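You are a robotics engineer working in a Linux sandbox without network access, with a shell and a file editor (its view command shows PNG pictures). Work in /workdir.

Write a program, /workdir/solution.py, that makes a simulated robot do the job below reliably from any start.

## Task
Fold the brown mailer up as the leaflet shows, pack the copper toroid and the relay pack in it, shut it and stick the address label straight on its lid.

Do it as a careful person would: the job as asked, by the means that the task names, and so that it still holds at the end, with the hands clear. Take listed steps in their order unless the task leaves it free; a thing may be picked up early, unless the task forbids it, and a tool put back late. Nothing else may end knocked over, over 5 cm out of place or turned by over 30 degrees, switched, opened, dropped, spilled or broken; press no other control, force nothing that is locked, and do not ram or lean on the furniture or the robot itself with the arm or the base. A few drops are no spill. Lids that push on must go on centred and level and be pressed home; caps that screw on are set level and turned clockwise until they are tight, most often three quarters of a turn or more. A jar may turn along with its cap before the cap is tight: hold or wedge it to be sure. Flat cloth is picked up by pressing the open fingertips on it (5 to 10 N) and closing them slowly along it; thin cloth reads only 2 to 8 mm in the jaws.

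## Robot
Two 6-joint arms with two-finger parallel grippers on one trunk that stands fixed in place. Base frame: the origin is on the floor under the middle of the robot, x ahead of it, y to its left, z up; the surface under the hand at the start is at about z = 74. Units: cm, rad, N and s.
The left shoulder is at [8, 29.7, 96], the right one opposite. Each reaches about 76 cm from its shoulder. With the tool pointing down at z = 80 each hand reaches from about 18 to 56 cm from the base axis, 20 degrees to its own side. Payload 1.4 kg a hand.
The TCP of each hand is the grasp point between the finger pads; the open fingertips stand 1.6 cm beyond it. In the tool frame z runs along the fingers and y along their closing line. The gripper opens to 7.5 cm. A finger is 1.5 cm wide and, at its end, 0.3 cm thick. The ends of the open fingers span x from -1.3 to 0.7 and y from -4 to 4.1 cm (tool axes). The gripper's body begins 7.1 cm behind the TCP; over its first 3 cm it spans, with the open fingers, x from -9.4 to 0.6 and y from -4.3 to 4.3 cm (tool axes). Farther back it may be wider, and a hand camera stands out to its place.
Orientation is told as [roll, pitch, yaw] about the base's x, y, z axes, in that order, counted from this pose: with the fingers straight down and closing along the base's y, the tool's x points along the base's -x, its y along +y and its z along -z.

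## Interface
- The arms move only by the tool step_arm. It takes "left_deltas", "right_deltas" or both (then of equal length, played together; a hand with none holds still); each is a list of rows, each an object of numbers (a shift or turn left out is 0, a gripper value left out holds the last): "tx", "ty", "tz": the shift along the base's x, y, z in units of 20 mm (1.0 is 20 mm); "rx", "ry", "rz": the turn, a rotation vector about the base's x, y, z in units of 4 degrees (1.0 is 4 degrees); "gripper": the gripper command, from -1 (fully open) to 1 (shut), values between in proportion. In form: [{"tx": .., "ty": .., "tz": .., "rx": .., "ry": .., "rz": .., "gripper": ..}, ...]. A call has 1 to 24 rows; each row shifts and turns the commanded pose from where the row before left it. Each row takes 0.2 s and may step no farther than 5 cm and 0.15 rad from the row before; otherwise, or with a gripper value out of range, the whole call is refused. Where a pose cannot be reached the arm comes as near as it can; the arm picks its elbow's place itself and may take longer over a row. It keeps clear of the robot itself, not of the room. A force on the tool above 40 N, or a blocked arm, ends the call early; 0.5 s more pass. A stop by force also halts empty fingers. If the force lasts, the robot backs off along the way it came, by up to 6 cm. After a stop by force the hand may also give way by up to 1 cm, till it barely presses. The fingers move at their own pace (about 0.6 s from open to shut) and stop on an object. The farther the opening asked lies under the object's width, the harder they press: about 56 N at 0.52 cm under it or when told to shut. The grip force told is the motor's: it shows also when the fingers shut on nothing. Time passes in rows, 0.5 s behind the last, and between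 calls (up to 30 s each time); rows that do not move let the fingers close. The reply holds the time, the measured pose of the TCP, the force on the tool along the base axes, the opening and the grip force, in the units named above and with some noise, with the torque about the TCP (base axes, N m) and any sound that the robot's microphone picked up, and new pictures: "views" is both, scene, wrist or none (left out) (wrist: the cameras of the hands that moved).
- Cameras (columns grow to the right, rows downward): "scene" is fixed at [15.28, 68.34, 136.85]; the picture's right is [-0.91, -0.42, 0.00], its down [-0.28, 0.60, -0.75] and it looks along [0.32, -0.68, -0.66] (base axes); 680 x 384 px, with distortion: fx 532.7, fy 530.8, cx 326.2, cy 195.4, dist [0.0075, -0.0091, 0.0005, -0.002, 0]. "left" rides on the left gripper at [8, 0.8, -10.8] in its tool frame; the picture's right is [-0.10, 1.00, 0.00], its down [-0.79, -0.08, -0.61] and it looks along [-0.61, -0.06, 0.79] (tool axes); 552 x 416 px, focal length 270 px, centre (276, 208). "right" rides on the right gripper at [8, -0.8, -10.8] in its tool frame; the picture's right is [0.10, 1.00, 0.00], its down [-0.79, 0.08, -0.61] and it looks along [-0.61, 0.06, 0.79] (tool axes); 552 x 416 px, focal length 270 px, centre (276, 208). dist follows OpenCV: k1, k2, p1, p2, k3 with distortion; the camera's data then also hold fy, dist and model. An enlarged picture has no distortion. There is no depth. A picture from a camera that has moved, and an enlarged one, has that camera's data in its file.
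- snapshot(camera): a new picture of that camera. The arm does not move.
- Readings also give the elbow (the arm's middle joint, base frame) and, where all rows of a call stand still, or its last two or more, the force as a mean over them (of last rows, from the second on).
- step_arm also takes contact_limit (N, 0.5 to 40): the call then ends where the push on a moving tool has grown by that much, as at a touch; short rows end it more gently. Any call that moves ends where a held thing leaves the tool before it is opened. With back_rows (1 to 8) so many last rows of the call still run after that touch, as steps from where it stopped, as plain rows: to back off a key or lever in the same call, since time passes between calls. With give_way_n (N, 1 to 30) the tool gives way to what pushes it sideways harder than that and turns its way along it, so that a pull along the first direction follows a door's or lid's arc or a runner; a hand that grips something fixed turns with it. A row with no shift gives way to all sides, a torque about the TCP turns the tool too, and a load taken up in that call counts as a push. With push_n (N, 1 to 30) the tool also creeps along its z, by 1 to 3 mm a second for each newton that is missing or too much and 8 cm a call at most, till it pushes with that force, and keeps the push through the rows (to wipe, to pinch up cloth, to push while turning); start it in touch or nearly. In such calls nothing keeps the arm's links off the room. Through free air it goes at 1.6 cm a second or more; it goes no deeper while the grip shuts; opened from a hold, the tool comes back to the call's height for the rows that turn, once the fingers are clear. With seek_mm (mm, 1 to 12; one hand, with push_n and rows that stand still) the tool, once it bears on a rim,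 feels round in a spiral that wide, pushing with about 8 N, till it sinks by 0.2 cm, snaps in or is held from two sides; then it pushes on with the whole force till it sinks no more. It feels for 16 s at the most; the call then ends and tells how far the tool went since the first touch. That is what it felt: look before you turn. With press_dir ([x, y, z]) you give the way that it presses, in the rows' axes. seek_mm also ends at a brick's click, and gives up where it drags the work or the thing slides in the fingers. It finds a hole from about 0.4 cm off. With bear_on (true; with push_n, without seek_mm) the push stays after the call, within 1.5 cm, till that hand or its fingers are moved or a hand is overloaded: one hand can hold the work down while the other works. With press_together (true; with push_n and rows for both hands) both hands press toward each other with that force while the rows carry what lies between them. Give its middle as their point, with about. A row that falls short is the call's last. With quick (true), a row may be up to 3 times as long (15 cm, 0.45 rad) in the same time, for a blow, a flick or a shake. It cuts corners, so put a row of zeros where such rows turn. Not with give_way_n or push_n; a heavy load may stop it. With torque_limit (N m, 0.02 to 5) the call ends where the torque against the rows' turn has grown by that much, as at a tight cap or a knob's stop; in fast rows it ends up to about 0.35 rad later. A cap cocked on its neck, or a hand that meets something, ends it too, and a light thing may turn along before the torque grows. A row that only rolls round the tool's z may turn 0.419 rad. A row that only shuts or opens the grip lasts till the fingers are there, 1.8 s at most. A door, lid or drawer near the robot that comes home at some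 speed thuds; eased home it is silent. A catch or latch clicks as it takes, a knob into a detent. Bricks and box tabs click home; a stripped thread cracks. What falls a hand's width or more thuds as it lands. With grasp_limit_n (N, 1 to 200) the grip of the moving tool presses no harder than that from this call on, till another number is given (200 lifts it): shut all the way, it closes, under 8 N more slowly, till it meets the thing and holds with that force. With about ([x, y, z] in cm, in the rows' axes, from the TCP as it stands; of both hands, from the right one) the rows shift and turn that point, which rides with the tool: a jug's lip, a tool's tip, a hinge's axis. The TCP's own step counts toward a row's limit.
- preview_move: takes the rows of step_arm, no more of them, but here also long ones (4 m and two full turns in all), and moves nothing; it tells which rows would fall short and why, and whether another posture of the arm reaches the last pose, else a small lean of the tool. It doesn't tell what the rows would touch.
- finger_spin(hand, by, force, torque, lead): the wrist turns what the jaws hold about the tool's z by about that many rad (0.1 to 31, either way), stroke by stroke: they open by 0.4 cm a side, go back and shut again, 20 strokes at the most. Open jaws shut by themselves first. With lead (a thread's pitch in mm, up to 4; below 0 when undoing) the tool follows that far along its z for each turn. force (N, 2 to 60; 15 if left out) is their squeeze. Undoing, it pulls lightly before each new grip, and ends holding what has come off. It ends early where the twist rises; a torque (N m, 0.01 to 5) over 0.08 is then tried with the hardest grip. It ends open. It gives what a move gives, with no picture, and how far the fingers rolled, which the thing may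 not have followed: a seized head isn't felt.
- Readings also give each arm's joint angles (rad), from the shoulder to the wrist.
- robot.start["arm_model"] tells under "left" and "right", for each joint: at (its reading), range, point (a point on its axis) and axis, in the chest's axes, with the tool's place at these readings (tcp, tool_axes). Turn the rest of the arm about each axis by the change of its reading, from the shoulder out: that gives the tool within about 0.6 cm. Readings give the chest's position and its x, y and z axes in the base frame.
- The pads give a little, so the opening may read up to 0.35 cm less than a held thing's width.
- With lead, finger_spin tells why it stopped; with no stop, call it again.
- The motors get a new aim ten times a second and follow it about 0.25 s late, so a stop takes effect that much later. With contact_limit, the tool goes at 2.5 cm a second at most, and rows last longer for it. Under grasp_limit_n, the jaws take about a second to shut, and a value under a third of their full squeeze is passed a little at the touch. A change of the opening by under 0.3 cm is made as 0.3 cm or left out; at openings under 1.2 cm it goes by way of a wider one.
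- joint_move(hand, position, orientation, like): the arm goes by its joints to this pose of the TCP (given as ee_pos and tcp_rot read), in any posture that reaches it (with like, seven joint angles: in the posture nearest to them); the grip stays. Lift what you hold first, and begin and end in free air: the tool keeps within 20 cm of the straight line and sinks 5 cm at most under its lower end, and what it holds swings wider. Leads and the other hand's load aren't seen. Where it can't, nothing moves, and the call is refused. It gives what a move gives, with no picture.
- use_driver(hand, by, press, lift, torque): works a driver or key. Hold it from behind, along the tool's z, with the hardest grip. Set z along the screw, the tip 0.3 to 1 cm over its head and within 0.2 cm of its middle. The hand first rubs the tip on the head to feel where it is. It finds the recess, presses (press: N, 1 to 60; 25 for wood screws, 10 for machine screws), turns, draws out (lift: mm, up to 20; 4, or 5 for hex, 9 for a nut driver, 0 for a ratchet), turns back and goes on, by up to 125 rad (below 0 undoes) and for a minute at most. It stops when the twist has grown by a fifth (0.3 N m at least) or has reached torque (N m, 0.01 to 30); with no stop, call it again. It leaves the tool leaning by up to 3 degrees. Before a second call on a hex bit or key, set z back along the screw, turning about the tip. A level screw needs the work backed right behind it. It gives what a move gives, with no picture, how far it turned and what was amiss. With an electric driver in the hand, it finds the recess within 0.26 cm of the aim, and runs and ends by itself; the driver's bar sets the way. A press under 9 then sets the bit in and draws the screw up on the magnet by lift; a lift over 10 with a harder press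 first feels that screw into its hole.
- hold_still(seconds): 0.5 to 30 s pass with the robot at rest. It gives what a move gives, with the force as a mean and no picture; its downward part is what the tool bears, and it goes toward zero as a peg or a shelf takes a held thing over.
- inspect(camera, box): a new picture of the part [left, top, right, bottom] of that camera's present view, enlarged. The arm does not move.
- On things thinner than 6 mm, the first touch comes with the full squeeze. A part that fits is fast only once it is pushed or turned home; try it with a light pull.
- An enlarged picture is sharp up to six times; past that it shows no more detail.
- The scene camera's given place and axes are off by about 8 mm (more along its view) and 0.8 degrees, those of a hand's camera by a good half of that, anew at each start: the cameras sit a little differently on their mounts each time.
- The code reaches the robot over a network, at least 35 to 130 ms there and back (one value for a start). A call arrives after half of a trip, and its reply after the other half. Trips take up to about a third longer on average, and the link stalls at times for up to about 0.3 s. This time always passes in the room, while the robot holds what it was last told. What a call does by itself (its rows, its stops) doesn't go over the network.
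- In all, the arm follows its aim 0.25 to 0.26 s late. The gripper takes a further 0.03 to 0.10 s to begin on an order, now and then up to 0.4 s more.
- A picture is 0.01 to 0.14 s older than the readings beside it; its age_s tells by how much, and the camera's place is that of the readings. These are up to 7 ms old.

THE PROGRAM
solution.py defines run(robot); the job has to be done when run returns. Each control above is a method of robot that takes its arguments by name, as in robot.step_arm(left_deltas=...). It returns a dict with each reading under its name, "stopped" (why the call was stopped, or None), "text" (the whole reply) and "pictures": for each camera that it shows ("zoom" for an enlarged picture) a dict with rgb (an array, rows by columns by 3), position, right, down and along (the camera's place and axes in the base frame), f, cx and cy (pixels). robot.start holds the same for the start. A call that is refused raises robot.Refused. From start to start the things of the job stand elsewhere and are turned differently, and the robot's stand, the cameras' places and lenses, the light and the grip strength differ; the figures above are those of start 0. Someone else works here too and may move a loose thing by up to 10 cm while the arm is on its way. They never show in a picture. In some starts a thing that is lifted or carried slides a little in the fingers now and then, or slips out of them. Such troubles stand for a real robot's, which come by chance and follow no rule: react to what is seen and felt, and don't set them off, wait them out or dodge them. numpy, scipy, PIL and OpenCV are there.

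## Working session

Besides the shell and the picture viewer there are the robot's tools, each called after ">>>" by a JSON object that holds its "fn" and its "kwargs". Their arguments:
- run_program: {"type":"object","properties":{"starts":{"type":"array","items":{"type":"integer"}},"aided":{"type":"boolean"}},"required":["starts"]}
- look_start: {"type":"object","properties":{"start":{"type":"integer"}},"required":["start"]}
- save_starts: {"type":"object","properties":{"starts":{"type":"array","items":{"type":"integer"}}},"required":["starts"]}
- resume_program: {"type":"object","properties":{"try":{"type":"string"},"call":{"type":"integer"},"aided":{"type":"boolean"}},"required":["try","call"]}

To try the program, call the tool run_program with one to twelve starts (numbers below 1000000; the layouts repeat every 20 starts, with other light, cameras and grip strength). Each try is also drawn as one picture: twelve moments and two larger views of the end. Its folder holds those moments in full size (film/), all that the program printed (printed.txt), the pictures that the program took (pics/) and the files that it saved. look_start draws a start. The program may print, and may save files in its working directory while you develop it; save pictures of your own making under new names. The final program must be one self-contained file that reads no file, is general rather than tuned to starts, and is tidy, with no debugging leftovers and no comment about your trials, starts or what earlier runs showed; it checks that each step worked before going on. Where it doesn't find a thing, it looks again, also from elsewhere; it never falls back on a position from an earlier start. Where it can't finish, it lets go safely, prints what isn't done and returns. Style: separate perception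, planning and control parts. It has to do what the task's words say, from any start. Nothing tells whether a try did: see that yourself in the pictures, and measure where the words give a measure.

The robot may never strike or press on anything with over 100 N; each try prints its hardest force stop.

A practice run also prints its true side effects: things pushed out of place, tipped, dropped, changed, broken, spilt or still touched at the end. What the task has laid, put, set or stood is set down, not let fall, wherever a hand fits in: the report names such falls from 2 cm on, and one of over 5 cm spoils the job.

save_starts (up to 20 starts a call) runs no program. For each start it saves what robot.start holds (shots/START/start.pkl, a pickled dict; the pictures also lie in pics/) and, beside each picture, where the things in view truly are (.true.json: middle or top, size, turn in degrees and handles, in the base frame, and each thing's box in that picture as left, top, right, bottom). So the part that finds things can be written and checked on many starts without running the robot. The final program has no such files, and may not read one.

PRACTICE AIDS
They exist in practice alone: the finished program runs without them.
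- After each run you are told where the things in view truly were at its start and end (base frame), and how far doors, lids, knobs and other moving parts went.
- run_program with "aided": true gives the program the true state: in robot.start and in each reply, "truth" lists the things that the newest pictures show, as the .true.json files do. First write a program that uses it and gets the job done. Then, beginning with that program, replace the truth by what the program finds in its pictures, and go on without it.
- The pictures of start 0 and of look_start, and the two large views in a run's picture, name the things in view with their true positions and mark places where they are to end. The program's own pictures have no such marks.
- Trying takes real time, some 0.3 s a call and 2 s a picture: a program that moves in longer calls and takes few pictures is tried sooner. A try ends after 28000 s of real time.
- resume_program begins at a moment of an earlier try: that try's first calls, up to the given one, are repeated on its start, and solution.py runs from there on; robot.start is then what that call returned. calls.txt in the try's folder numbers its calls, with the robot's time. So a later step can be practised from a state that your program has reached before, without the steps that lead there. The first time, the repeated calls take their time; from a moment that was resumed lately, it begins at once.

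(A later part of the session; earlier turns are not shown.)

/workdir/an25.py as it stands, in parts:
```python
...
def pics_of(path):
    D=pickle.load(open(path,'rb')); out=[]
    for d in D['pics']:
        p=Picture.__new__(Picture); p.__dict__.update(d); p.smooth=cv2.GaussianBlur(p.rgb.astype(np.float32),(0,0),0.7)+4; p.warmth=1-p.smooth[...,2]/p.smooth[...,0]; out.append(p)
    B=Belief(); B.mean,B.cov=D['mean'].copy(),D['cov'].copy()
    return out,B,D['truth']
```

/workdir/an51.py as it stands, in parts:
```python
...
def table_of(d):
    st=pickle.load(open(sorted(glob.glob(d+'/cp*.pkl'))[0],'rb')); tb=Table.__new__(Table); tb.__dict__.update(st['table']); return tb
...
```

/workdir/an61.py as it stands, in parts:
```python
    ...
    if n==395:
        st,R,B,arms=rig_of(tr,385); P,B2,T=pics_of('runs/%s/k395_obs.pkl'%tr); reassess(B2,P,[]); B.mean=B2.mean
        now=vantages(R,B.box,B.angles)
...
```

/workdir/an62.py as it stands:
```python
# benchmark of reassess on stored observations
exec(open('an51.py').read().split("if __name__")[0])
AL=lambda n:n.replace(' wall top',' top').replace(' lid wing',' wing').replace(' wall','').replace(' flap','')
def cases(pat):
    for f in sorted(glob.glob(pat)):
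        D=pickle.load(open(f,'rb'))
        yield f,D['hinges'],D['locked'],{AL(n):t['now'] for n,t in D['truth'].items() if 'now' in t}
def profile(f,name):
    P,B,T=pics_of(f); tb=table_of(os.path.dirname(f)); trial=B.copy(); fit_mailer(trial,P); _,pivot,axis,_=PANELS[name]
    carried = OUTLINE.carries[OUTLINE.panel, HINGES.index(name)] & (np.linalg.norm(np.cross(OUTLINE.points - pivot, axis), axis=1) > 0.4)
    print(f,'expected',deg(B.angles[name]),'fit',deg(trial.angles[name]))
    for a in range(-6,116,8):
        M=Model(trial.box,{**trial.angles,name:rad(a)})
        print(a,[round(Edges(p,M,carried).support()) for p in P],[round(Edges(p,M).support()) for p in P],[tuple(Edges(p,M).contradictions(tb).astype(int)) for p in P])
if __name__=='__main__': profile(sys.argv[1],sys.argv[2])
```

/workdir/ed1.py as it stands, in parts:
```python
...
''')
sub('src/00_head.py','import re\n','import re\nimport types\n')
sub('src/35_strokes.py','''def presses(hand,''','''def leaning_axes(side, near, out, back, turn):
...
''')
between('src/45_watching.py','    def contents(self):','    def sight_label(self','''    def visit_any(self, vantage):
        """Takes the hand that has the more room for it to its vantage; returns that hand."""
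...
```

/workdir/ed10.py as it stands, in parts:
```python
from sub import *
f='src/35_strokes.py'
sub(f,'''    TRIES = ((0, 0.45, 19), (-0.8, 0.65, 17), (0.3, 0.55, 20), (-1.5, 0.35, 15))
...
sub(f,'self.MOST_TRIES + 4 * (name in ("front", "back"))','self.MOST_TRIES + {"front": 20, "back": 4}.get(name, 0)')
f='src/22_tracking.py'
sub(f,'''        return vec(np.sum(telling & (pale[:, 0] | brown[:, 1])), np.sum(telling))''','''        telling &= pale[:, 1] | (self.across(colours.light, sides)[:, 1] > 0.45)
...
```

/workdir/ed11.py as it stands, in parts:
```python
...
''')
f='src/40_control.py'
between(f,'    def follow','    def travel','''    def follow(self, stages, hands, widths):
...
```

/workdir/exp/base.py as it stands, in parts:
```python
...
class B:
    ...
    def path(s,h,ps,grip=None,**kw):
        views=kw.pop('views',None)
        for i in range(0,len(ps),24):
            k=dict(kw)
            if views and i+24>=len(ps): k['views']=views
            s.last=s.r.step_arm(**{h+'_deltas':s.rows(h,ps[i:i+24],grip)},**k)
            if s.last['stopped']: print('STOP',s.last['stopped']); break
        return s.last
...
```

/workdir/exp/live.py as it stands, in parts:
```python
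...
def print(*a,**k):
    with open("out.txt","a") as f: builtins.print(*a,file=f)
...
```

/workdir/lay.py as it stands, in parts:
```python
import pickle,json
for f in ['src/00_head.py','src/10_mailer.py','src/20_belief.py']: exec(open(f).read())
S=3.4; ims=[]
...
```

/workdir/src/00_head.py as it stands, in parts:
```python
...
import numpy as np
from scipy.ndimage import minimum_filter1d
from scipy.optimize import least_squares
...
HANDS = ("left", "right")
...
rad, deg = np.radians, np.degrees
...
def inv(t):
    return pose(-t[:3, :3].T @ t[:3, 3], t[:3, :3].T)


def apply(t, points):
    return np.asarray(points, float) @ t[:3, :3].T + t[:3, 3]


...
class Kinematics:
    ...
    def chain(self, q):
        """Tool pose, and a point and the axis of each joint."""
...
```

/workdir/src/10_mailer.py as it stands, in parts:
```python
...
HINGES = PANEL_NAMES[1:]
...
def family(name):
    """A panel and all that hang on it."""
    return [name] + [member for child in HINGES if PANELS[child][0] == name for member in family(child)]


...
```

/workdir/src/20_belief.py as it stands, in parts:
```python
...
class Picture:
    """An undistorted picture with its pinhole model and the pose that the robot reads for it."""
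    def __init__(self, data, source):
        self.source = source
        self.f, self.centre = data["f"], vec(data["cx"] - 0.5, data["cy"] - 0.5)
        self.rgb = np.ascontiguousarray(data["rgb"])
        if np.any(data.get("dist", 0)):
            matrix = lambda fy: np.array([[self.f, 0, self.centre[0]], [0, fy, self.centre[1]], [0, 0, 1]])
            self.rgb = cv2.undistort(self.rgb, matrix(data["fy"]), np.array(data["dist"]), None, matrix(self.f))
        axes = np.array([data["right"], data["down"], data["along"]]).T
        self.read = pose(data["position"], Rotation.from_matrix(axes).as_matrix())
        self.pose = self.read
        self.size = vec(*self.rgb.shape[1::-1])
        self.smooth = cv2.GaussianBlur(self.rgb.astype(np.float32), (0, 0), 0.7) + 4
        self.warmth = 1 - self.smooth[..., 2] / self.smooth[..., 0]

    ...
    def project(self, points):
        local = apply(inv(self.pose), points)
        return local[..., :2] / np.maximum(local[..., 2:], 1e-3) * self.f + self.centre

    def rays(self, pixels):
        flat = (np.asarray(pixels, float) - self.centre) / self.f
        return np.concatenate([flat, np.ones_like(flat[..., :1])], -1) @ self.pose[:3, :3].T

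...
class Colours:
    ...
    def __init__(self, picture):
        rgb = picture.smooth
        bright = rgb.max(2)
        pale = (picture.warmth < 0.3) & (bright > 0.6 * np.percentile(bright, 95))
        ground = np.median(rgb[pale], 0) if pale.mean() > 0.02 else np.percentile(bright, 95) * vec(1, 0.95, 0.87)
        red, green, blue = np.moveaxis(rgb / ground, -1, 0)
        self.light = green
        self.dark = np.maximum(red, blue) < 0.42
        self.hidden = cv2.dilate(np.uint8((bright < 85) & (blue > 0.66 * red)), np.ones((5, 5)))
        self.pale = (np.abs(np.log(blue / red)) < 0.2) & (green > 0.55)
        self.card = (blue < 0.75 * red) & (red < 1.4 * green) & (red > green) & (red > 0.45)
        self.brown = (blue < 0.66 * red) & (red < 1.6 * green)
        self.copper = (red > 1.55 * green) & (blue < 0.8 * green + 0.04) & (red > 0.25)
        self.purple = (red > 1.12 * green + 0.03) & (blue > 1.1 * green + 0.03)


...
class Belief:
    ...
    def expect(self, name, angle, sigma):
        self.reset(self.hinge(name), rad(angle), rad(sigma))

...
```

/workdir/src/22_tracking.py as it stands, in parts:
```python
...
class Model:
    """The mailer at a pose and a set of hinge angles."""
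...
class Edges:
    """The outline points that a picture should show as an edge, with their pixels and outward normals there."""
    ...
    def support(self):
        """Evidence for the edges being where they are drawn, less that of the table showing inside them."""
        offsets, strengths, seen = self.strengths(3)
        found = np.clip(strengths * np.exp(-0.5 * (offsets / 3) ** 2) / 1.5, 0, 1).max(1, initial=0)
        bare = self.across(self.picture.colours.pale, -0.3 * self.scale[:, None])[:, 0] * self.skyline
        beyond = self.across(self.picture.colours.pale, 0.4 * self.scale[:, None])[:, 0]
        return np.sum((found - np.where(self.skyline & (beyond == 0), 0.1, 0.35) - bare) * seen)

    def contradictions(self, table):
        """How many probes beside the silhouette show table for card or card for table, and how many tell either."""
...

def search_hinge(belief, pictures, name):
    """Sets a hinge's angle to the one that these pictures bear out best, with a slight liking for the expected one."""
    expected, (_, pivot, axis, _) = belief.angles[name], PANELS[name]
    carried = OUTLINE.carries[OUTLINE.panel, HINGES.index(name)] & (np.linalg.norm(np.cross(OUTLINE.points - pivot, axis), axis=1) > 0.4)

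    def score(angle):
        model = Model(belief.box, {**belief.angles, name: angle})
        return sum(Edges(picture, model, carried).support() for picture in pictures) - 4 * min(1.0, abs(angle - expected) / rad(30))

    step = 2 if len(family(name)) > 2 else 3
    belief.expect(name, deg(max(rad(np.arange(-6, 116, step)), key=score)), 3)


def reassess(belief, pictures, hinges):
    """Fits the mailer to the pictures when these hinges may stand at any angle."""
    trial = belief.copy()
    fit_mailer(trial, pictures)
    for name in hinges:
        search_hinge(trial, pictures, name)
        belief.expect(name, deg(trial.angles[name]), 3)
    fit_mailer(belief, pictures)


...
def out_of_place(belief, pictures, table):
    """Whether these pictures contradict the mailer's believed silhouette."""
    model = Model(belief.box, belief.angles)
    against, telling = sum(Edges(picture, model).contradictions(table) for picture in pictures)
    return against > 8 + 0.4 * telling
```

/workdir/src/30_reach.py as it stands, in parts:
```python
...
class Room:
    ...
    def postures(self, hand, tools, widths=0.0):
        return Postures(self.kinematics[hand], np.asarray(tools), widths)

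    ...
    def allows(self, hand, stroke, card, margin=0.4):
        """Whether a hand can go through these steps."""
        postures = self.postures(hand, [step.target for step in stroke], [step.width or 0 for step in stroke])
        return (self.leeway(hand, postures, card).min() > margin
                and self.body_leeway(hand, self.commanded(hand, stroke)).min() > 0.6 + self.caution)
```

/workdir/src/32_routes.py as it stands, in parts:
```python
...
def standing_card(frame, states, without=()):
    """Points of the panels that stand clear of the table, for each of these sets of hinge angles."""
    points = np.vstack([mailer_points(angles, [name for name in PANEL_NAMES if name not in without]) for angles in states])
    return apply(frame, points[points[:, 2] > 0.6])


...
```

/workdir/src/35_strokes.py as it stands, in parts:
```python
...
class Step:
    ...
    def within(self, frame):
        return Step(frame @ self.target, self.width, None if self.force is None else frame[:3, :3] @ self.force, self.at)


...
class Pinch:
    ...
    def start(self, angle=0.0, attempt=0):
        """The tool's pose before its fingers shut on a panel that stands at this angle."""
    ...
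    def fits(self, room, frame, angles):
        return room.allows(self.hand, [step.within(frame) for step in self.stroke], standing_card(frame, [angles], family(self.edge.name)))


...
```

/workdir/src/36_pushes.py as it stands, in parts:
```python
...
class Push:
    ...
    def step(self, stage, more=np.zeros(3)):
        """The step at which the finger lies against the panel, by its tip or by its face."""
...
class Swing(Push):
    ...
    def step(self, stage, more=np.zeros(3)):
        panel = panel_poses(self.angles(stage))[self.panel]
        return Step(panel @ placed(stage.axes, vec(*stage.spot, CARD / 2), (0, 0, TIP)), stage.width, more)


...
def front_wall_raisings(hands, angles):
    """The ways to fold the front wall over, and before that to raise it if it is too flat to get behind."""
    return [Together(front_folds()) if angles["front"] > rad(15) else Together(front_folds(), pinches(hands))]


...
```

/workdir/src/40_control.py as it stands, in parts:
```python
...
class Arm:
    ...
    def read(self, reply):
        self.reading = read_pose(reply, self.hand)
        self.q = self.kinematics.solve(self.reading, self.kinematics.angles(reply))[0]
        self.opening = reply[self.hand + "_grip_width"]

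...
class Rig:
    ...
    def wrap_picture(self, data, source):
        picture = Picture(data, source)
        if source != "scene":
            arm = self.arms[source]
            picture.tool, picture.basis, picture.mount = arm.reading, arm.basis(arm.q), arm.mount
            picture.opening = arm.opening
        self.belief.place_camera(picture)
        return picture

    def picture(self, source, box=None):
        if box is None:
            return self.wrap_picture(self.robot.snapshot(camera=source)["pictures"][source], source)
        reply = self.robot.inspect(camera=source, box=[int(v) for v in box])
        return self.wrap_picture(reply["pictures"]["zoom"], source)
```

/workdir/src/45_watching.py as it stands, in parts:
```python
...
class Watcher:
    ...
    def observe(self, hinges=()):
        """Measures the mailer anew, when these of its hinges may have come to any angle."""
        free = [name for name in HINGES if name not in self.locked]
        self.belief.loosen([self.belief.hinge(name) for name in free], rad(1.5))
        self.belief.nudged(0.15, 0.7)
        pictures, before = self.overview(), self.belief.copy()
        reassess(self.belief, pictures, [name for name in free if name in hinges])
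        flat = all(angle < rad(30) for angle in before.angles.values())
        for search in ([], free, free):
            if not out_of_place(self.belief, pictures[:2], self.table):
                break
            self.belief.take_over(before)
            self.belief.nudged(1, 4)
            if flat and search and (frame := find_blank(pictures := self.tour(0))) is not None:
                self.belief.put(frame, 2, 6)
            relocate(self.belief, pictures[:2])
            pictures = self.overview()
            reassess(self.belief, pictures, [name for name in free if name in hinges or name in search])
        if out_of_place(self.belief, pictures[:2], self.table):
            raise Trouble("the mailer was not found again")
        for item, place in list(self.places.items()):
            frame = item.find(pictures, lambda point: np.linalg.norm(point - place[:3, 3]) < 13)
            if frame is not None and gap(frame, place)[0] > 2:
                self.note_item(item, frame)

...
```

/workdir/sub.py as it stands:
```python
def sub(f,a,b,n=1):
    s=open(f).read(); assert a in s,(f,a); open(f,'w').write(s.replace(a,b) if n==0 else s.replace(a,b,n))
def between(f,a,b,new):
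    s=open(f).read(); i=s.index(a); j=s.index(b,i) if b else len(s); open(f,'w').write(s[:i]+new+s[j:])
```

```bash
cd /workdir && cat src/38_things.py; sed -n 75,180p src/37_places.py
```

```text
# ---------------------------------------------------------------- planning: moving the items and the label

FINGERTIP = vec(0, 0, TIP)


def glide(room, hand, start, end):
    """Tool poses up to the last of two, with the fingertips on a straight line and the wrist turning within its range."""
    (first, last), tips = room.postures(hand, [start, end]).q, [apply(tool, FINGERTIP) for tool in (start, end)]
    count = math.ceil(max(np.linalg.norm(tips[1] - tips[0]) / 1.8, np.abs(last - first).max() / 0.08, 1))
    return [placed(room.kinematics[hand].chain(first + share * (last - first))[0][:3, :3], tips[0] + share * (tips[1] - tips[0]),
                   FINGERTIP) for share in np.arange(1, count) / count] + [end]


class Transfer:
    """Takes an item by its sides and sets it down elsewhere. In its frames x points to the camera's side."""

    LOW, HIGH = 2.6, 7.8  # heights at which it passes over the other item, and over the mailer's walls
    PLAY = 0.6  # by which the fingers open to let go

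    def __init__(self, hand, item, frame, turn, lean):
        self.hand, self.item, self.turn = hand, item, level(0, 0, rad(turn), 0)
        self.width = 2 * item.half[int(turn % 180 == 0)]
        axes = aimed(Z + X * math.tan(rad(lean)), X)
        centred = placed(axes, np.zeros(3), (-0.15, 0, TIP - 0.6))
        self.grip = raised(centred, 0.2 - apply(centred, tip_corner(axes, -Z))[2])
        self.aim(frame)

    def aim(self, frame):
        self.taking = frame @ self.turn @ self.grip
        self.approach = self.taking @ pose(-7.5 * Z)

    def taken(self, tool):
        """Allows for where along the item the fingers have really shut."""
        along = self.grip[:3, :3] @ inv(self.taking)[:3, :3] @ (tool - self.taking)[:3, 3] * X
        self.grip = pose(along) @ self.grip

    def can_take(self, room, card):
        return room.allows(self.hand, [Step(tool, OPEN) for tool in (self.approach, blend(self.approach, self.taking, 0.5), self.taking)], card)

    def above(self, height):
        return self.target @ pose(height * Z) @ self.grip

    def can_bring(self, room, card, target, stations=()):
        """Whether it can be set down in a frame, by way of some stations, at the last of which it is raised; plans the way."""
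        self.target, self.height = target, self.HIGH if stations else self.LOW
        stroke = [Step(self.above(0) @ pose(-Z * back), self.width + self.PLAY) for back in (0, self.height + 1)]
        if not room.allows(self.hand, stroke, card):
            return False
        over = [pose(station - target[:3, 3]) @ self.above(0) for station in stations]
        corners = [raised(tool, self.LOW) for tool in [self.taking] + over] + [raised(tool, self.height) for tool in over[-1:]]
        corners.append(self.above(self.height))
        self.way = corners[:1] + [tool for a, b in zip(corners, corners[1:]) for tool in glide(room, self.hand, a, b)]
        hull = np.vstack([apply(tool @ inv(self.turn @ self.grip), self.item.hull) for tool in self.way])
        if min(thing.distance(hull).min() for thing in room.things.values()) < 0.4:
            return False
        centres, radii = (postures := room.postures(self.hand, self.way, self.width)).centres, postures.radii
        if len(card) and min(cKDTree(card).query(hull)[0].min() + 0.7, (cKDTree(card).query(centres)[0] - radii).min()) < 1.6:
            return False
        return room.allows(self.hand, [Step(tool, self.width) for tool in self.way + [self.above(self.height / 2)]], card)

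    @property
    def result(self):
        """The item's pose afterwards."""
        frame = self.target @ inv(self.turn)
        return level(*frame[:2, 3], 0 if self.item.round else yaw_of(frame))


def takings(room, item, frame, card, leans, turns=()):
    """The ways to take an item that there is room for, the preferred ones first."""
    for hand in HANDS:
        toward = room.kinematics[hand].points[0] - frame[:3, 3]
        facing = lambda turn: abs(wrap(yaw_of(frame) + rad(turn) - math.atan2(toward[1], toward[0])))
        for group in ([range(0, 360, 30)] if item.round else [(0, 180), turns]):
            for lean in leans:
                ways = (Transfer(hand, item, frame, turn, lean) for turn in sorted(group, key=facing)[:5])
                yield from (way for way in ways if way.can_take(room, card))


PACKED_AT = {RELAY: -2.8, TOROID: 3.8}


def plan_packing(room, item, frame, box, angles):
    """A transfer of an item into the open mailer, or None. The hand leans away from the lid; lid and walls may give a little."""
    card = standing_card(box, [{**angles, "front": rad(83), "back": rad(85), "lid": min(angles["lid"], 0) - rad(3)}])
    room, lean = room.without(item.name), rad(12)
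    for way in takings(room, item, frame, card, (14, 24, 33)):
        side = SIDES[way.hand]
        target = box @ pose((PACKED_AT[item], 1.0, CARD + way.width / 2 * math.sin(lean)), rot(X * lean) @ rot(Z * math.pi * (side < 0)))
        for stations in ([(17.5, -1.5)], [(23, 2), (17.5, -1.5)]):
            if way.can_bring(room, card, target, [apply(box, vec(u * side, v, CARD)) for u, v in stations]):
                return way
    return None


def parking_spots(room, near, kept_clear):
    """Free spots on the left of the table that lie apart from some points, the better ones first."""
    spots = np.array([(x, y, TABLE_Z) for x in np.arange(max(room.things["table"].edge + 6, 26), 53, 3) for y in np.arange(24, 47, 2.75)])
    spots = spots[np.min([thing.distance(spots) for thing in room.things.values()], 0) > 6.5]
    apart = cKDTree(kept_clear).query(spots)[0]
    cost = -3 * np.minimum(apart, 12) + 0.1 * np.linalg.norm(spots - near, axis=1) + 0.3 * np.linalg.norm(spots[:, :2] - [36, 36], axis=1)
    return spots[np.argsort(cost)]


def plan_parking(room, item, frame, kept_clear):
    """A transfer of an item to a spot that is out of the way and easy to reach, or None."""
    room, card = room.without(item.name), np.zeros((0, 3))
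    spots = parking_spots(room, frame[:3, 3], kept_clear)[:8]
    for way in itertools.islice(takings(room, item, frame, card, (8, 20, 32, 42, 52), (90, 270)), 12):
        for spot in spots:
            for bearing in (180, 150, 210, 120, 240) if way.width < 5 else (110, 250, 90, 270):
                if way.can_bring(room, card, level(*spot[:2], rad(bearing))):
                    return way
    return None


class Layout:
    """The best frame for folding the flat blank, and the points that it covers there and on its way."""

    def __init__(self, room, box):
        room, flat = room.without(RELAY.name, TOROID.name), dict.fromkeys(HINGES, 0.0)
        walled = {**flat, **{name: rad(88) for name in HINGES if name in ("front", "back") or name.endswith("ear")}}
        self.rolled = {**walled, **{name: rad(90) for side in SIDES for name in family(side + " outer")}}
        rolling = lambda frame, side: fitting(room, frame, roll_pushes(side, walled), walled)
        homes = (best_frame(room, BEST_PLACE, walled, lambda frame: test(rolling(frame, side) for side in SIDES)) for test in (all, any))
        self.home = next((home for home in homes if home is not None), BEST_PLACE)
        first = best_frame(room, self.home, flat, lambda frame: fitting(room, frame, front_wall_raisings(flat), flat))
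        path = plan_slide(room, box, self.home if first is None else first, flat)
        self.worked, passed = (np.vstack([apply(frame, BLANK[::3]) for frame in frames]) for frames in ([self.home, path[-1]], path))
        self.covered = np.vstack([self.worked, passed])

    def suits(self, room, item, place):
        """Whether an item lies clear of the work and can be packed from there."""
        apart = lambda points: np.linalg.norm(points - place[:3, 3], axis=1).min()
        return apart(self.worked) > 8 and apart(self.covered) > 5.5 and plan_packing(room, item, place, self.home, self.rolled) is not None


LABEL_PLACE = pose((1.2, 0.15, HEIGHT + CARD))  # on the shut lid


class Peel:
    """Takes the label by its free edge. Poses are in the label's frame."""

    OPENING, HOVER = 2.6, 2.8

    def __init__(self, hand, camera, slant, pitch):
        self.hand, self.axes = hand, rot(X * rad(-pitch)) @ rot(Z * rad(slant)) @ aimed(-Y, camera * X)
        self.grip = self.tool(0, -1.75, 0)
        self.approach = self.grip @ pose(-3.2 * Z)
        self.viewing = raised(self.grip @ pose(-6.5 * Z), 1.5)
        self.camera, self.laying = camera, self.tool(0, -1.75, 0.2, 3)
        self.lifting = [self.tool(0, -1.75 - back, up) for back, up in ((0.2, 0.6), (0.6, 1.4), (1.3, 2.4), (3, 3.4), (5, 4))]
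        self.leaving = [self.tool(0, -1.75 - back, 0.55 + 0.3 * back, 3) for back in np.arange(0, 4.1, 0.3)] + [self.tool(0, -7, 4, 3)]

    def tool(self, along, inward, up, dip=0):
        return placed(rot(X * rad(-dip)) @ self.axes, vec(along, inward, up), FINGERTIP)

    def loosening(self, way):
        """Poses that pull the label sideways until its glue lets go."""
        return [self.tool(way * self.camera * along, -1.75, 0.2) for along in (0.3, 0.6, 0.9, 1.2, 1.5, 1.8, 2.1, 2.4, 2.4)]

    def can_take(self, room, label):
        tools = [self.viewing, self.approach, self.grip, self.loosening(1)[-1], self.loosening(-1)[-1], self.lifting[-1]]
        return room.allows(self.hand, [Step(label @ tool, self.OPENING) for tool in tools], None)

    def can_lay(self, room, box, angles):
        """Whether both hands have room at the lid; chooses the pose of the one that presses the label on."""
        stroke = [Step(LABEL_PLACE @ tool, 1.0) for tool in (raised(self.grip, 3), self.grip, self.leaving[0], self.leaving[-1])]
        if not room.allows(self.hand, [step.within(box) for step in stroke], None):
            return False
        holder = OTHER[self.hand]
        spot = apply(LABEL_PLACE, vec(2.3 * SIDES[holder], 1.2, 0))[:2]
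        self.hold = choose_hold(room, holder, box, lid_presses(holder, box, spot, 13), stroke, [angles])
        return self.hold is not None


def peels():
    return [Peel("right", camera, slant, pitch) for pitch in (25, 35, 45) for slant in (0, 22, -22, 45, -45) for camera in (1, -1)]
    while here < len(corners) - 1:
        there = next((k for k in range(len(corners) - 1, here + 1, -1)
                      if mailer_room(room, frames_between(corners[here], corners[k]), angles).min()
                      > min(spare[here:k + 1].min(), 1.5) - 0.25), here + 1)
        path, here = path + frames_between(corners[here], corners[there])[1:], there
    return path


class Slide:
    """Slides the mailer along as much of a path as both hands can, with their shut fingertips pressed on the card."""

    PRESS, DRAG = 7.0, 0.27  # N; and the share of that which it takes to move the card
    SPOTS = [(side * u, v) for side in (-1, 1) for u, v in
             ((17.8, 0), (11.6, 0), (6.5, -2.5), (6.5, 2.5), (6, -7.4), (6, 7.4), (5.5, 12.4), (5.5, 16.6), (3.5, 21.3))]
    LEANS = ((6, 0), (14, 6), (10, -12), (24, 8), (10, 20), (22, 22), (34, 12))  # toward the hand's side, and toward the robot

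    def __init__(self, room, path, angles):
        shut, path = angles["lid"] > rad(80), path[:20]
        spots = np.array([(u, 0, HEIGHT + CARD) for u in (-6.3, 6.3)] if shut else
                         [(*spot, CARD) for spot in self.SPOTS if lies_flat(spot, angles)])
        card = None if shut else standing_card(path[0], [angles])
        tracks = np.stack([apply(frame, spots) for frame in path], 1)
        merit = lambda a, b, count: count + 0.08 * min(np.linalg.norm(spots[a.spot] - spots[b.spot]), 24) - 0.06 * (a.lean + b.lean)
        pairs = [(a, b) for a, b in itertools.product(*[self.ways(room, hand, tracks, card) for hand in HANDS])
                 if np.linalg.norm(spots[a.spot] - spots[b.spot]) > 10]
        best, bound = (-np.inf, None, 0), lambda pair: merit(*pair, min(way.count for way in pair))
        for a, b in sorted(pairs, key=bound, reverse=True)[:150]:
            if bound((a, b)) <= best[0]:
                break
            count = min(a.count, b.count)
            count = np.sum(np.minimum.accumulate(clearance(a.centres[:count], b.centres[:count], a.radii)) > ARM_GAP + 1.5)
            if count > 1 and merit(a, b, count) > best[0]:
                best = (merit(a, b, count), (a, b), count)
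        if best[1] is None:
            raise Trouble("no room to slide the mailer")
        self.path = path[:best[2]]
        self.tools = {hand: way.tools[:best[2]] for hand, way in zip(HANDS, best[1])}

    def ways(self, room, hand, tracks, card):
        """For each spot's track, the poses of a hand that follow it farthest."""
        side = -SIDES[hand] * Y
        leans = [(lean, turn) for lean in self.LEANS for turn in (45, 0, 90)]
        tools = np.array([Press(leaning_axes(side, -X, *lean, turn), np.zeros(3)).tool for lean, turn in leans])
        tools = tools[None, :, None] + np.pad(tracks[:, None, :, :, None], [(0, 0)] * 3 + [(0, 1), (3, 0)])
        postures = room.postures(hand, tools)
        spare = np.minimum(room.leeway(hand, postures), room.body_leeway(hand, postures) - 1.5 - room.caution)
        spare = np.minimum(spare, tracks[:, None, :, 0] - room.things["table"].edge - 1)
        spare[..., 0] = np.minimum(spare[..., 0], room.leeway(hand, room.postures(hand, raised(tools[:, :, 0], 3)), card))
        spare[..., 1:][np.abs(np.diff(postures.q, axis=2)).max(-1) > 1] = 0
        counts = np.sum(np.minimum.accumulate(spare, 2) > 1.2, 2)
        slants = np.array([math.hypot(*lean) for lean, _ in leans])
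        return [types.SimpleNamespace(spot=spot, count=counts[spot, k], lean=slants[k], tools=tools[spot, k],
                                      centres=postures.centres[spot, k], radii=postures.radii)
                for spot in range(len(tracks)) for k in np.argsort(0.06 * slants - counts[spot], kind="stable")[:8] if counts[spot, k] > 1]


class Carry:
    """Slides the mailer along as much of a path as a hand can that grips its front wall."""

    def __init__(self, room, path, angles):
        card, self.path = standing_card(path[0], [angles], ("front",)), []
        for grip, hand in [(grip, hand) for hand in HANDS for grip in front_grips(hand, angles) + [FrontGrip(hand, angles, 2.4, 17)]]:
            if not room.allows(hand, [Step(path[0] @ tool, grip.width) for tool in (grip.approach, grip.first)], card):
                continue
            postures = room.postures(hand, np.array(path)[:, None] @ np.array([grip.approach, grip.tool]), grip.width)
            count = np.sum(np.minimum.accumulate(room.leeway(hand, postures).min(1)) > 0.8 + room.caution)
            if count > len(self.path):
                self.hand, self.grip, self.path = hand, grip, path[:count]


def vantage(room, hand, target, bearings, elevations, distances, card):
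    """The first pose with room for the hand from which its camera sees a point clear of the fingers; failing that, the roomiest."""
    lens = vec(8, 0, -10.8)
    tools = [placed(aimed(side * math.cos(rad(up + 16)) + Z * math.sin(rad(up + 16)), side),
                    target + distance * (side * math.cos(rad(up)) + Z * math.sin(rad(up))), lens)
             for side in map(heading, bearings) for distance in distances for up in elevations]
    spare = room.leeway(hand, room.postures(hand, tools, OPEN), card)
    return tools[np.argmax(np.minimum(spare, 1.5))]


def vantages(room, box, angles):
    """Poses from which both hands see the whole mailer."""
    points = apply(box, mailer_points(angles))
    middle = (points.min(0) + points.max(0)) / 2 * [1, 1, 0] + Z * (TABLE_Z + 4)
    for turn in (0, 15, 30):
        tools = {hand: vantage(room, hand, middle, -side * rad(np.array([125, 110, 140, 95, 75]) - turn), (42, 36, 48), (38, 34), points)
                 for hand, side in SIDES.items()}
        left, right = (room.postures(hand, tools[hand]) for hand in HANDS)
        if clearance(left.centres, right.centres, left.radii) > ARM_GAP + 2:
            return tools
    return {hand: rest_pose(hand, 100) for hand in HANDS}


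def survey_poses(shift):
    """Poses of both hands that between them show the whole table."""
    for x, y, z, turn, lean in ((25, 27, 101, -20, 0), (25, 27, 101, 22, 0), (38, 24, 99, -5, 28)):
        yield {hand: pose((x + shift, -side * (y - shift), z - shift / 2), rot(Z * rad(-side * turn)) @ rot(-Y * rad(lean)) @ TOOL_DOWN) for hand, side in SIDES.items()}


def calibration_poses(room, hand, middle):
    """Varied poses from which a hand sees the flat blank."""
    side = SIDES[hand]
    tools = [pose(middle + [x, side * y, z], rot(Z * rad(side * turn)) @ rot(Y * rad(pitch)) @ rot(X * rad(side * roll)) @ TOOL_DOWN)
             for x, y, z, turn, pitch, roll in ((5, -10, 14, 0, 0, 0), (3, -4, 10, 50, -25, 0), (0, 0, 10, -20, -25, 20),
                                                (0, -4, 9, 30, 0, -25), (3, -9, 8, 80, -10, 0), (3, 0, 8, 0, -20, 0))]
    return [tool for tool, spare in zip(tools, room.leeway(hand, room.postures(hand, tools, OPEN))) if spare > 1]
```

```bash
cd /workdir && cat > ed12.py <<'E'
from sub import *
sub('src/38_things.py','front_wall_raisings(flat)','front_wall_raisings(HANDS, flat)')
sub('src/35_strokes.py','''        return room.allows(self.hand, [step.within(frame) for step in self.stroke], standing_card(frame, [angles], family(self.edge.name)))
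''','''        return (apply(frame @ self.start(), self.catching)[0] > room.things["table"].edge + 0.6
                and room.allows(self.hand, [step.within(frame) for step in self.stroke], standing_card(frame, [angles], family(self.edge.name))))
''')
f='src/20_belief.py'
sub(f,'''        self.pose = self.read
''','''        self.pose, self.sleeves = self.read, np.zeros((0, 3))  # points along the white links of the robot's arms
''')
sub(f,'''    def rays(self, pixels):''','''    def covered(self):
        """Where the arms' white links may be in the way."""
        mask = np.zeros(self.rgb.shape[:2], np.uint8)
        for pixel, depth in zip(self.project(self.sleeves), apply(inv(self.pose), self.sleeves)[:, 2]):
            if depth > 6 and np.abs(pixel).max() < 1e4:
                cv2.circle(mask, pixel.astype(int).tolist(), int(5.5 * self.f / depth), 1, -1)
        return mask > 0

    def rays(self, pixels):''')
sub(f,'''        self.hidden = cv2.dilate(np.uint8((bright < 85) & (blue > 0.66 * red)), np.ones((5, 5)))
        self.pale = (np.abs(np.log(blue / red)) < 0.2) & (green > 0.55)
''','''        self.pale = (np.abs(np.log(blue / red)) < 0.2) & (green > 0.55)
        sleeve = picture.covered() & (blue > 0.75 * red)
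        self.hidden = cv2.dilate(np.uint8((bright < 85) & (blue > 0.66 * red) | sleeve), np.ones((5, 5)))
        self.pale &= ~sleeve
''')
f='src/40_control.py'
sub(f,'''        picture = Picture(data, source)
        if source != "scene":''','''        picture = Picture(data, source)
        joints = [arm.kinematics.chain(arm.q)[1] for hand, arm in self.arms.items() if hand != source]
        picture.sleeves = np.vstack([np.linspace(points[i], points[i + 1], 12) for points in joints for i in (1, 2)])
        if source != "scene":''')
f='src/22_tracking.py'
sub(f,'def search_hinge(belief, pictures, name):','def search_hinge(belief, pictures, name, table):')
between(f,'    def score(angle):','def reassess','''    def score(angle):
        model = Model(belief.box, {**belief.angles, name: angle})
        return sum(Edges(picture, model, carried).support() for picture in pictures) - 4 * min(1.0, abs(angle - expected) / rad(30))

    def against(angle):
        model = Model(belief.box, {**belief.angles, name: angle})
        return sum(Edges(picture, model).contradictions(table)[0] for picture in pictures)

    angles = rad(np.arange(-6, 116, 2 if len(family(name)) > 2 else 3))
    scores = np.array([score(angle) for angle in angles])
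    peaks = sorted(np.flatnonzero(scores == maximum_filter1d(scores, 7)), key=lambda i: -scores[i])[:4]
    belief.expect(name, deg(angles[max(peaks, key=lambda i: scores[i] - 0.4 * against(angles[i]))]), 3)


''')
sub(f,'def reassess(belief, pictures, hinges):','def reassess(belief, pictures, hinges, table):')
sub(f,'search_hinge(trial, pictures, name)','search_hinge(trial, pictures, name, table)')
f='src/45_watching.py'
sub(f,'if name in hinges])','if name in hinges], self.table)')
sub(f,'if name in hinges or name in search])','if name in hinges or name in search], self.table)')
sub('src/00_head.py','import minimum_filter1d','import maximum_filter1d, minimum_filter1d')
sub('an25.py','out.append(p)','''p.__dict__.setdefault('sleeves',np.zeros((0,3))); out.append(p)''')
sub('an61.py','reassess(B2,P,[])','reassess(B2,P,[],None)')
E
python3 ed12.py; (python3 vj.py 133_start80 133_start81 133_start83 133_start84 133_start85 133_start86 133_start87 133_start91 133_start95 133_start97 133_start99 133_start114 > vj1.txt 2>&1 &)
cat > an64.py <<'E'
exec(open('an62.py').read().rsplit("if __name__",1)[0])
def sleeves(P):
    pts={p.source:room.kinematics[p.source].chain(room.postures(p.source,p.tool).q)[1] for p in P if p.source!='scene'}
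    for p in P: p.sleeves=np.vstack([np.linspace(x[i],x[i+1],12) for h,x in pts.items() if h!=p.source for i in (1,2)])
bad=n=0; t0=time.time(); k=0
for f,hinges,locked,T in cases(sys.argv[1]):
    hs=[h for h in HINGES if h in hinges and h not in locked]
    if not any(h in T for h in hs) or len(hs)>2: continue
    k+=1
    if k%int(sys.argv[2]): continue
    P,B,_=pics_of(f)
    if len(P)>3: continue
    sleeves(P); tb=table_of(os.path.dirname(f)); e0={h:deg(B.angles[h]) for h in hs}; reassess(B,P,hs,tb); n+=1
    err={h:(round(T[h]),round(deg(B.angles[h])),round(e0[h])) for h in hs if h in T and abs(T[h]-deg(B.angles[h]))>3.5}
    oop=out_of_place(B,[p for p in P if p.source!='scene'],tb)
    if err or oop: bad+=1; print(f,err,oop,flush=True)
print(bad,n,time.time()-t0)
E
timeout 550 python3 an64.py 'runs/133_start*/k*_obs.pkl' 1; cat vj1.txt
```

```text
runs/133_start114/k240_obs.pkl {'left front ear': (88, 92, 94)} False
runs/133_start86/k379_obs.pkl {'right front ear': (87, 92, 94)} False
runs/133_start97/k336_obs.pkl {'right front ear': (88, 92, 94)} False
runs/133_start99/k415_obs.pkl {'left front ear': (87, 91, 94)} False
4 149 363.9588325023651
133_start80 L0 [30.  10. -117.] park rl (44s) park cl S[32  12 -127] pinch fold C[28  11 -107] C[28 12 -92] tilt50/48 t C[34  6 -92] l C[36 21 -92] rbe lbe lfe C[36 15 -83] rfe roll C[36 21 -92] roll C[36 18 -92] pack rl pack cl C[36  3 -92] rw lw t shut peelr DONE 100s
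133_start81 L1 [36. -9. 124.] park cl S[37  -4 -160] S[38  0 -92] pinch fold tilt56/57 t l rbe lbe lfe rfe roll roll pack rl pack cl rw lw t shut S[38 -9 -88] peelr DONE 13s
133_start83 L3 [34. -6. -92.] park cl S[39  0 -92] pinch fold tilt50/57 t C[38  0 -96] l rbe lbe lfe rfe roll roll pack rl pack cl rw lw t shut peelr DONE 12s
133_start84 L4 [28.  2. -68.] S[34 -6 -92] pinch fold tilt56/57 C[33  6 -92] t C[38 -3 -96] l C[38 -18 -92] rbe lbe C[38 -3 -92] lfe rfe roll roll pack rl pack cl rw lw t shut peelr DONE 53s
133_start85 L5 [43.  6. -85.] park rl pinch fold C[38  0 -92] tilt56/57 t l rbe lbe lfe rfe roll roll pack rl pack cl rw lw t shut peelr DONE 22s
133_start86 L6 [40. -19. -123.] park rl park cl pinch fold C[38  0 -92] tilt56/57 t l rbe lbe lfe rfe roll roll pack rl pack cl rw lw t C[38 -6 -88] shut peelr DONE 41s
133_start87 L7 [38. -14. 34.] park rl park cl S[37  2 -41] pinch fold C[38 12 -92] tilt56/57 t C[38  6 -96] l rbe lbe lfe C[38  3 -92] rfe roll roll pack rl pack cl rw lw t shut peelr DONE 33s
```

```bash
cd /workdir && cat vj1.txt | tail -40; cat exp/p2.py; wc -l src/*; ps aux | grep python | head
```

```text
133_start80 L0 [30.  10. -117.] park rl (44s) park cl S[32  12 -127] pinch fold C[28  11 -107] C[28 12 -92] tilt50/48 t C[34  6 -92] l C[36 21 -92] rbe lbe lfe C[36 15 -83] rfe roll C[36 21 -92] roll C[36 18 -92] pack rl pack cl C[36  3 -92] rw lw t shut peelr DONE 100s
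133_start81 L1 [36. -9. 124.] park cl S[37  -4 -160] S[38  0 -92] pinch fold tilt56/57 t l rbe lbe lfe rfe roll roll pack rl pack cl rw lw t shut S[38 -9 -88] peelr DONE 13s
133_start83 L3 [34. -6. -92.] park cl S[39  0 -92] pinch fold tilt50/57 t C[38  0 -96] l rbe lbe lfe rfe roll roll pack rl pack cl rw lw t shut peelr DONE 12s
133_start84 L4 [28.  2. -68.] S[34 -6 -92] pinch fold tilt56/57 C[33  6 -92] t C[38 -3 -96] l C[38 -18 -92] rbe lbe C[38 -3 -92] lfe rfe roll roll pack rl pack cl rw lw t shut peelr DONE 53s
133_start85 L5 [43.  6. -85.] park rl pinch fold C[38  0 -92] tilt56/57 t l rbe lbe lfe rfe roll roll pack rl pack cl rw lw t shut peelr DONE 22s
133_start86 L6 [40. -19. -123.] park rl park cl pinch fold C[38  0 -92] tilt56/57 t l rbe lbe lfe rfe roll roll pack rl pack cl rw lw t C[38 -6 -88] shut peelr DONE 41s
133_start87 L7 [38. -14. 34.] park rl park cl S[37  2 -41] pinch fold C[38 12 -92] tilt56/57 t C[38  6 -96] l rbe lbe lfe C[38  3 -92] rfe roll roll pack rl pack cl rw lw t shut peelr DONE 33s
133_start91 L11 [20. -0. -96.] park cl S[33  3 -92] pinch fold tilt56/48 t l C[38  3 -92] rbe lbe lfe rfe roll roll pack rl pack cl rw lw t C[38 -9 -83] shut (81s) S[38 -3 -83] peelr DONE 101s
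133_start95 L15 [35. -10. -90.] park rl park cl pinch fold tilt56/57 t l rbe lbe C[38  0 -92] lfe rfe roll roll pack rl pack cl rw lw t shut S[38 -3 -83] peelr DONE 16s
PEEK|={'pressed','left','rolled','pinched','curled'}
Job.MOST_TRIES=5
   182 src/00_head.py
    91 src/10_mailer.py
   208 src/20_belief.py
   203 src/21_survey.py
   219 src/22_tracking.py
   144 src/30_reach.py
   118 src/32_routes.py
   231 src/35_strokes.py
   329 src/36_pushes.py
   180 src/37_places.py
   177 src/38_things.py
   225 src/40_control.py
   205 src/45_watching.py
   343 src/50_folding.py
   162 src/55_things.py
   236 src/60_job.py
  3253 total
agent    18923  0.0  0.0   4320  2648 ?        S    02:11   0:00 grep python
```

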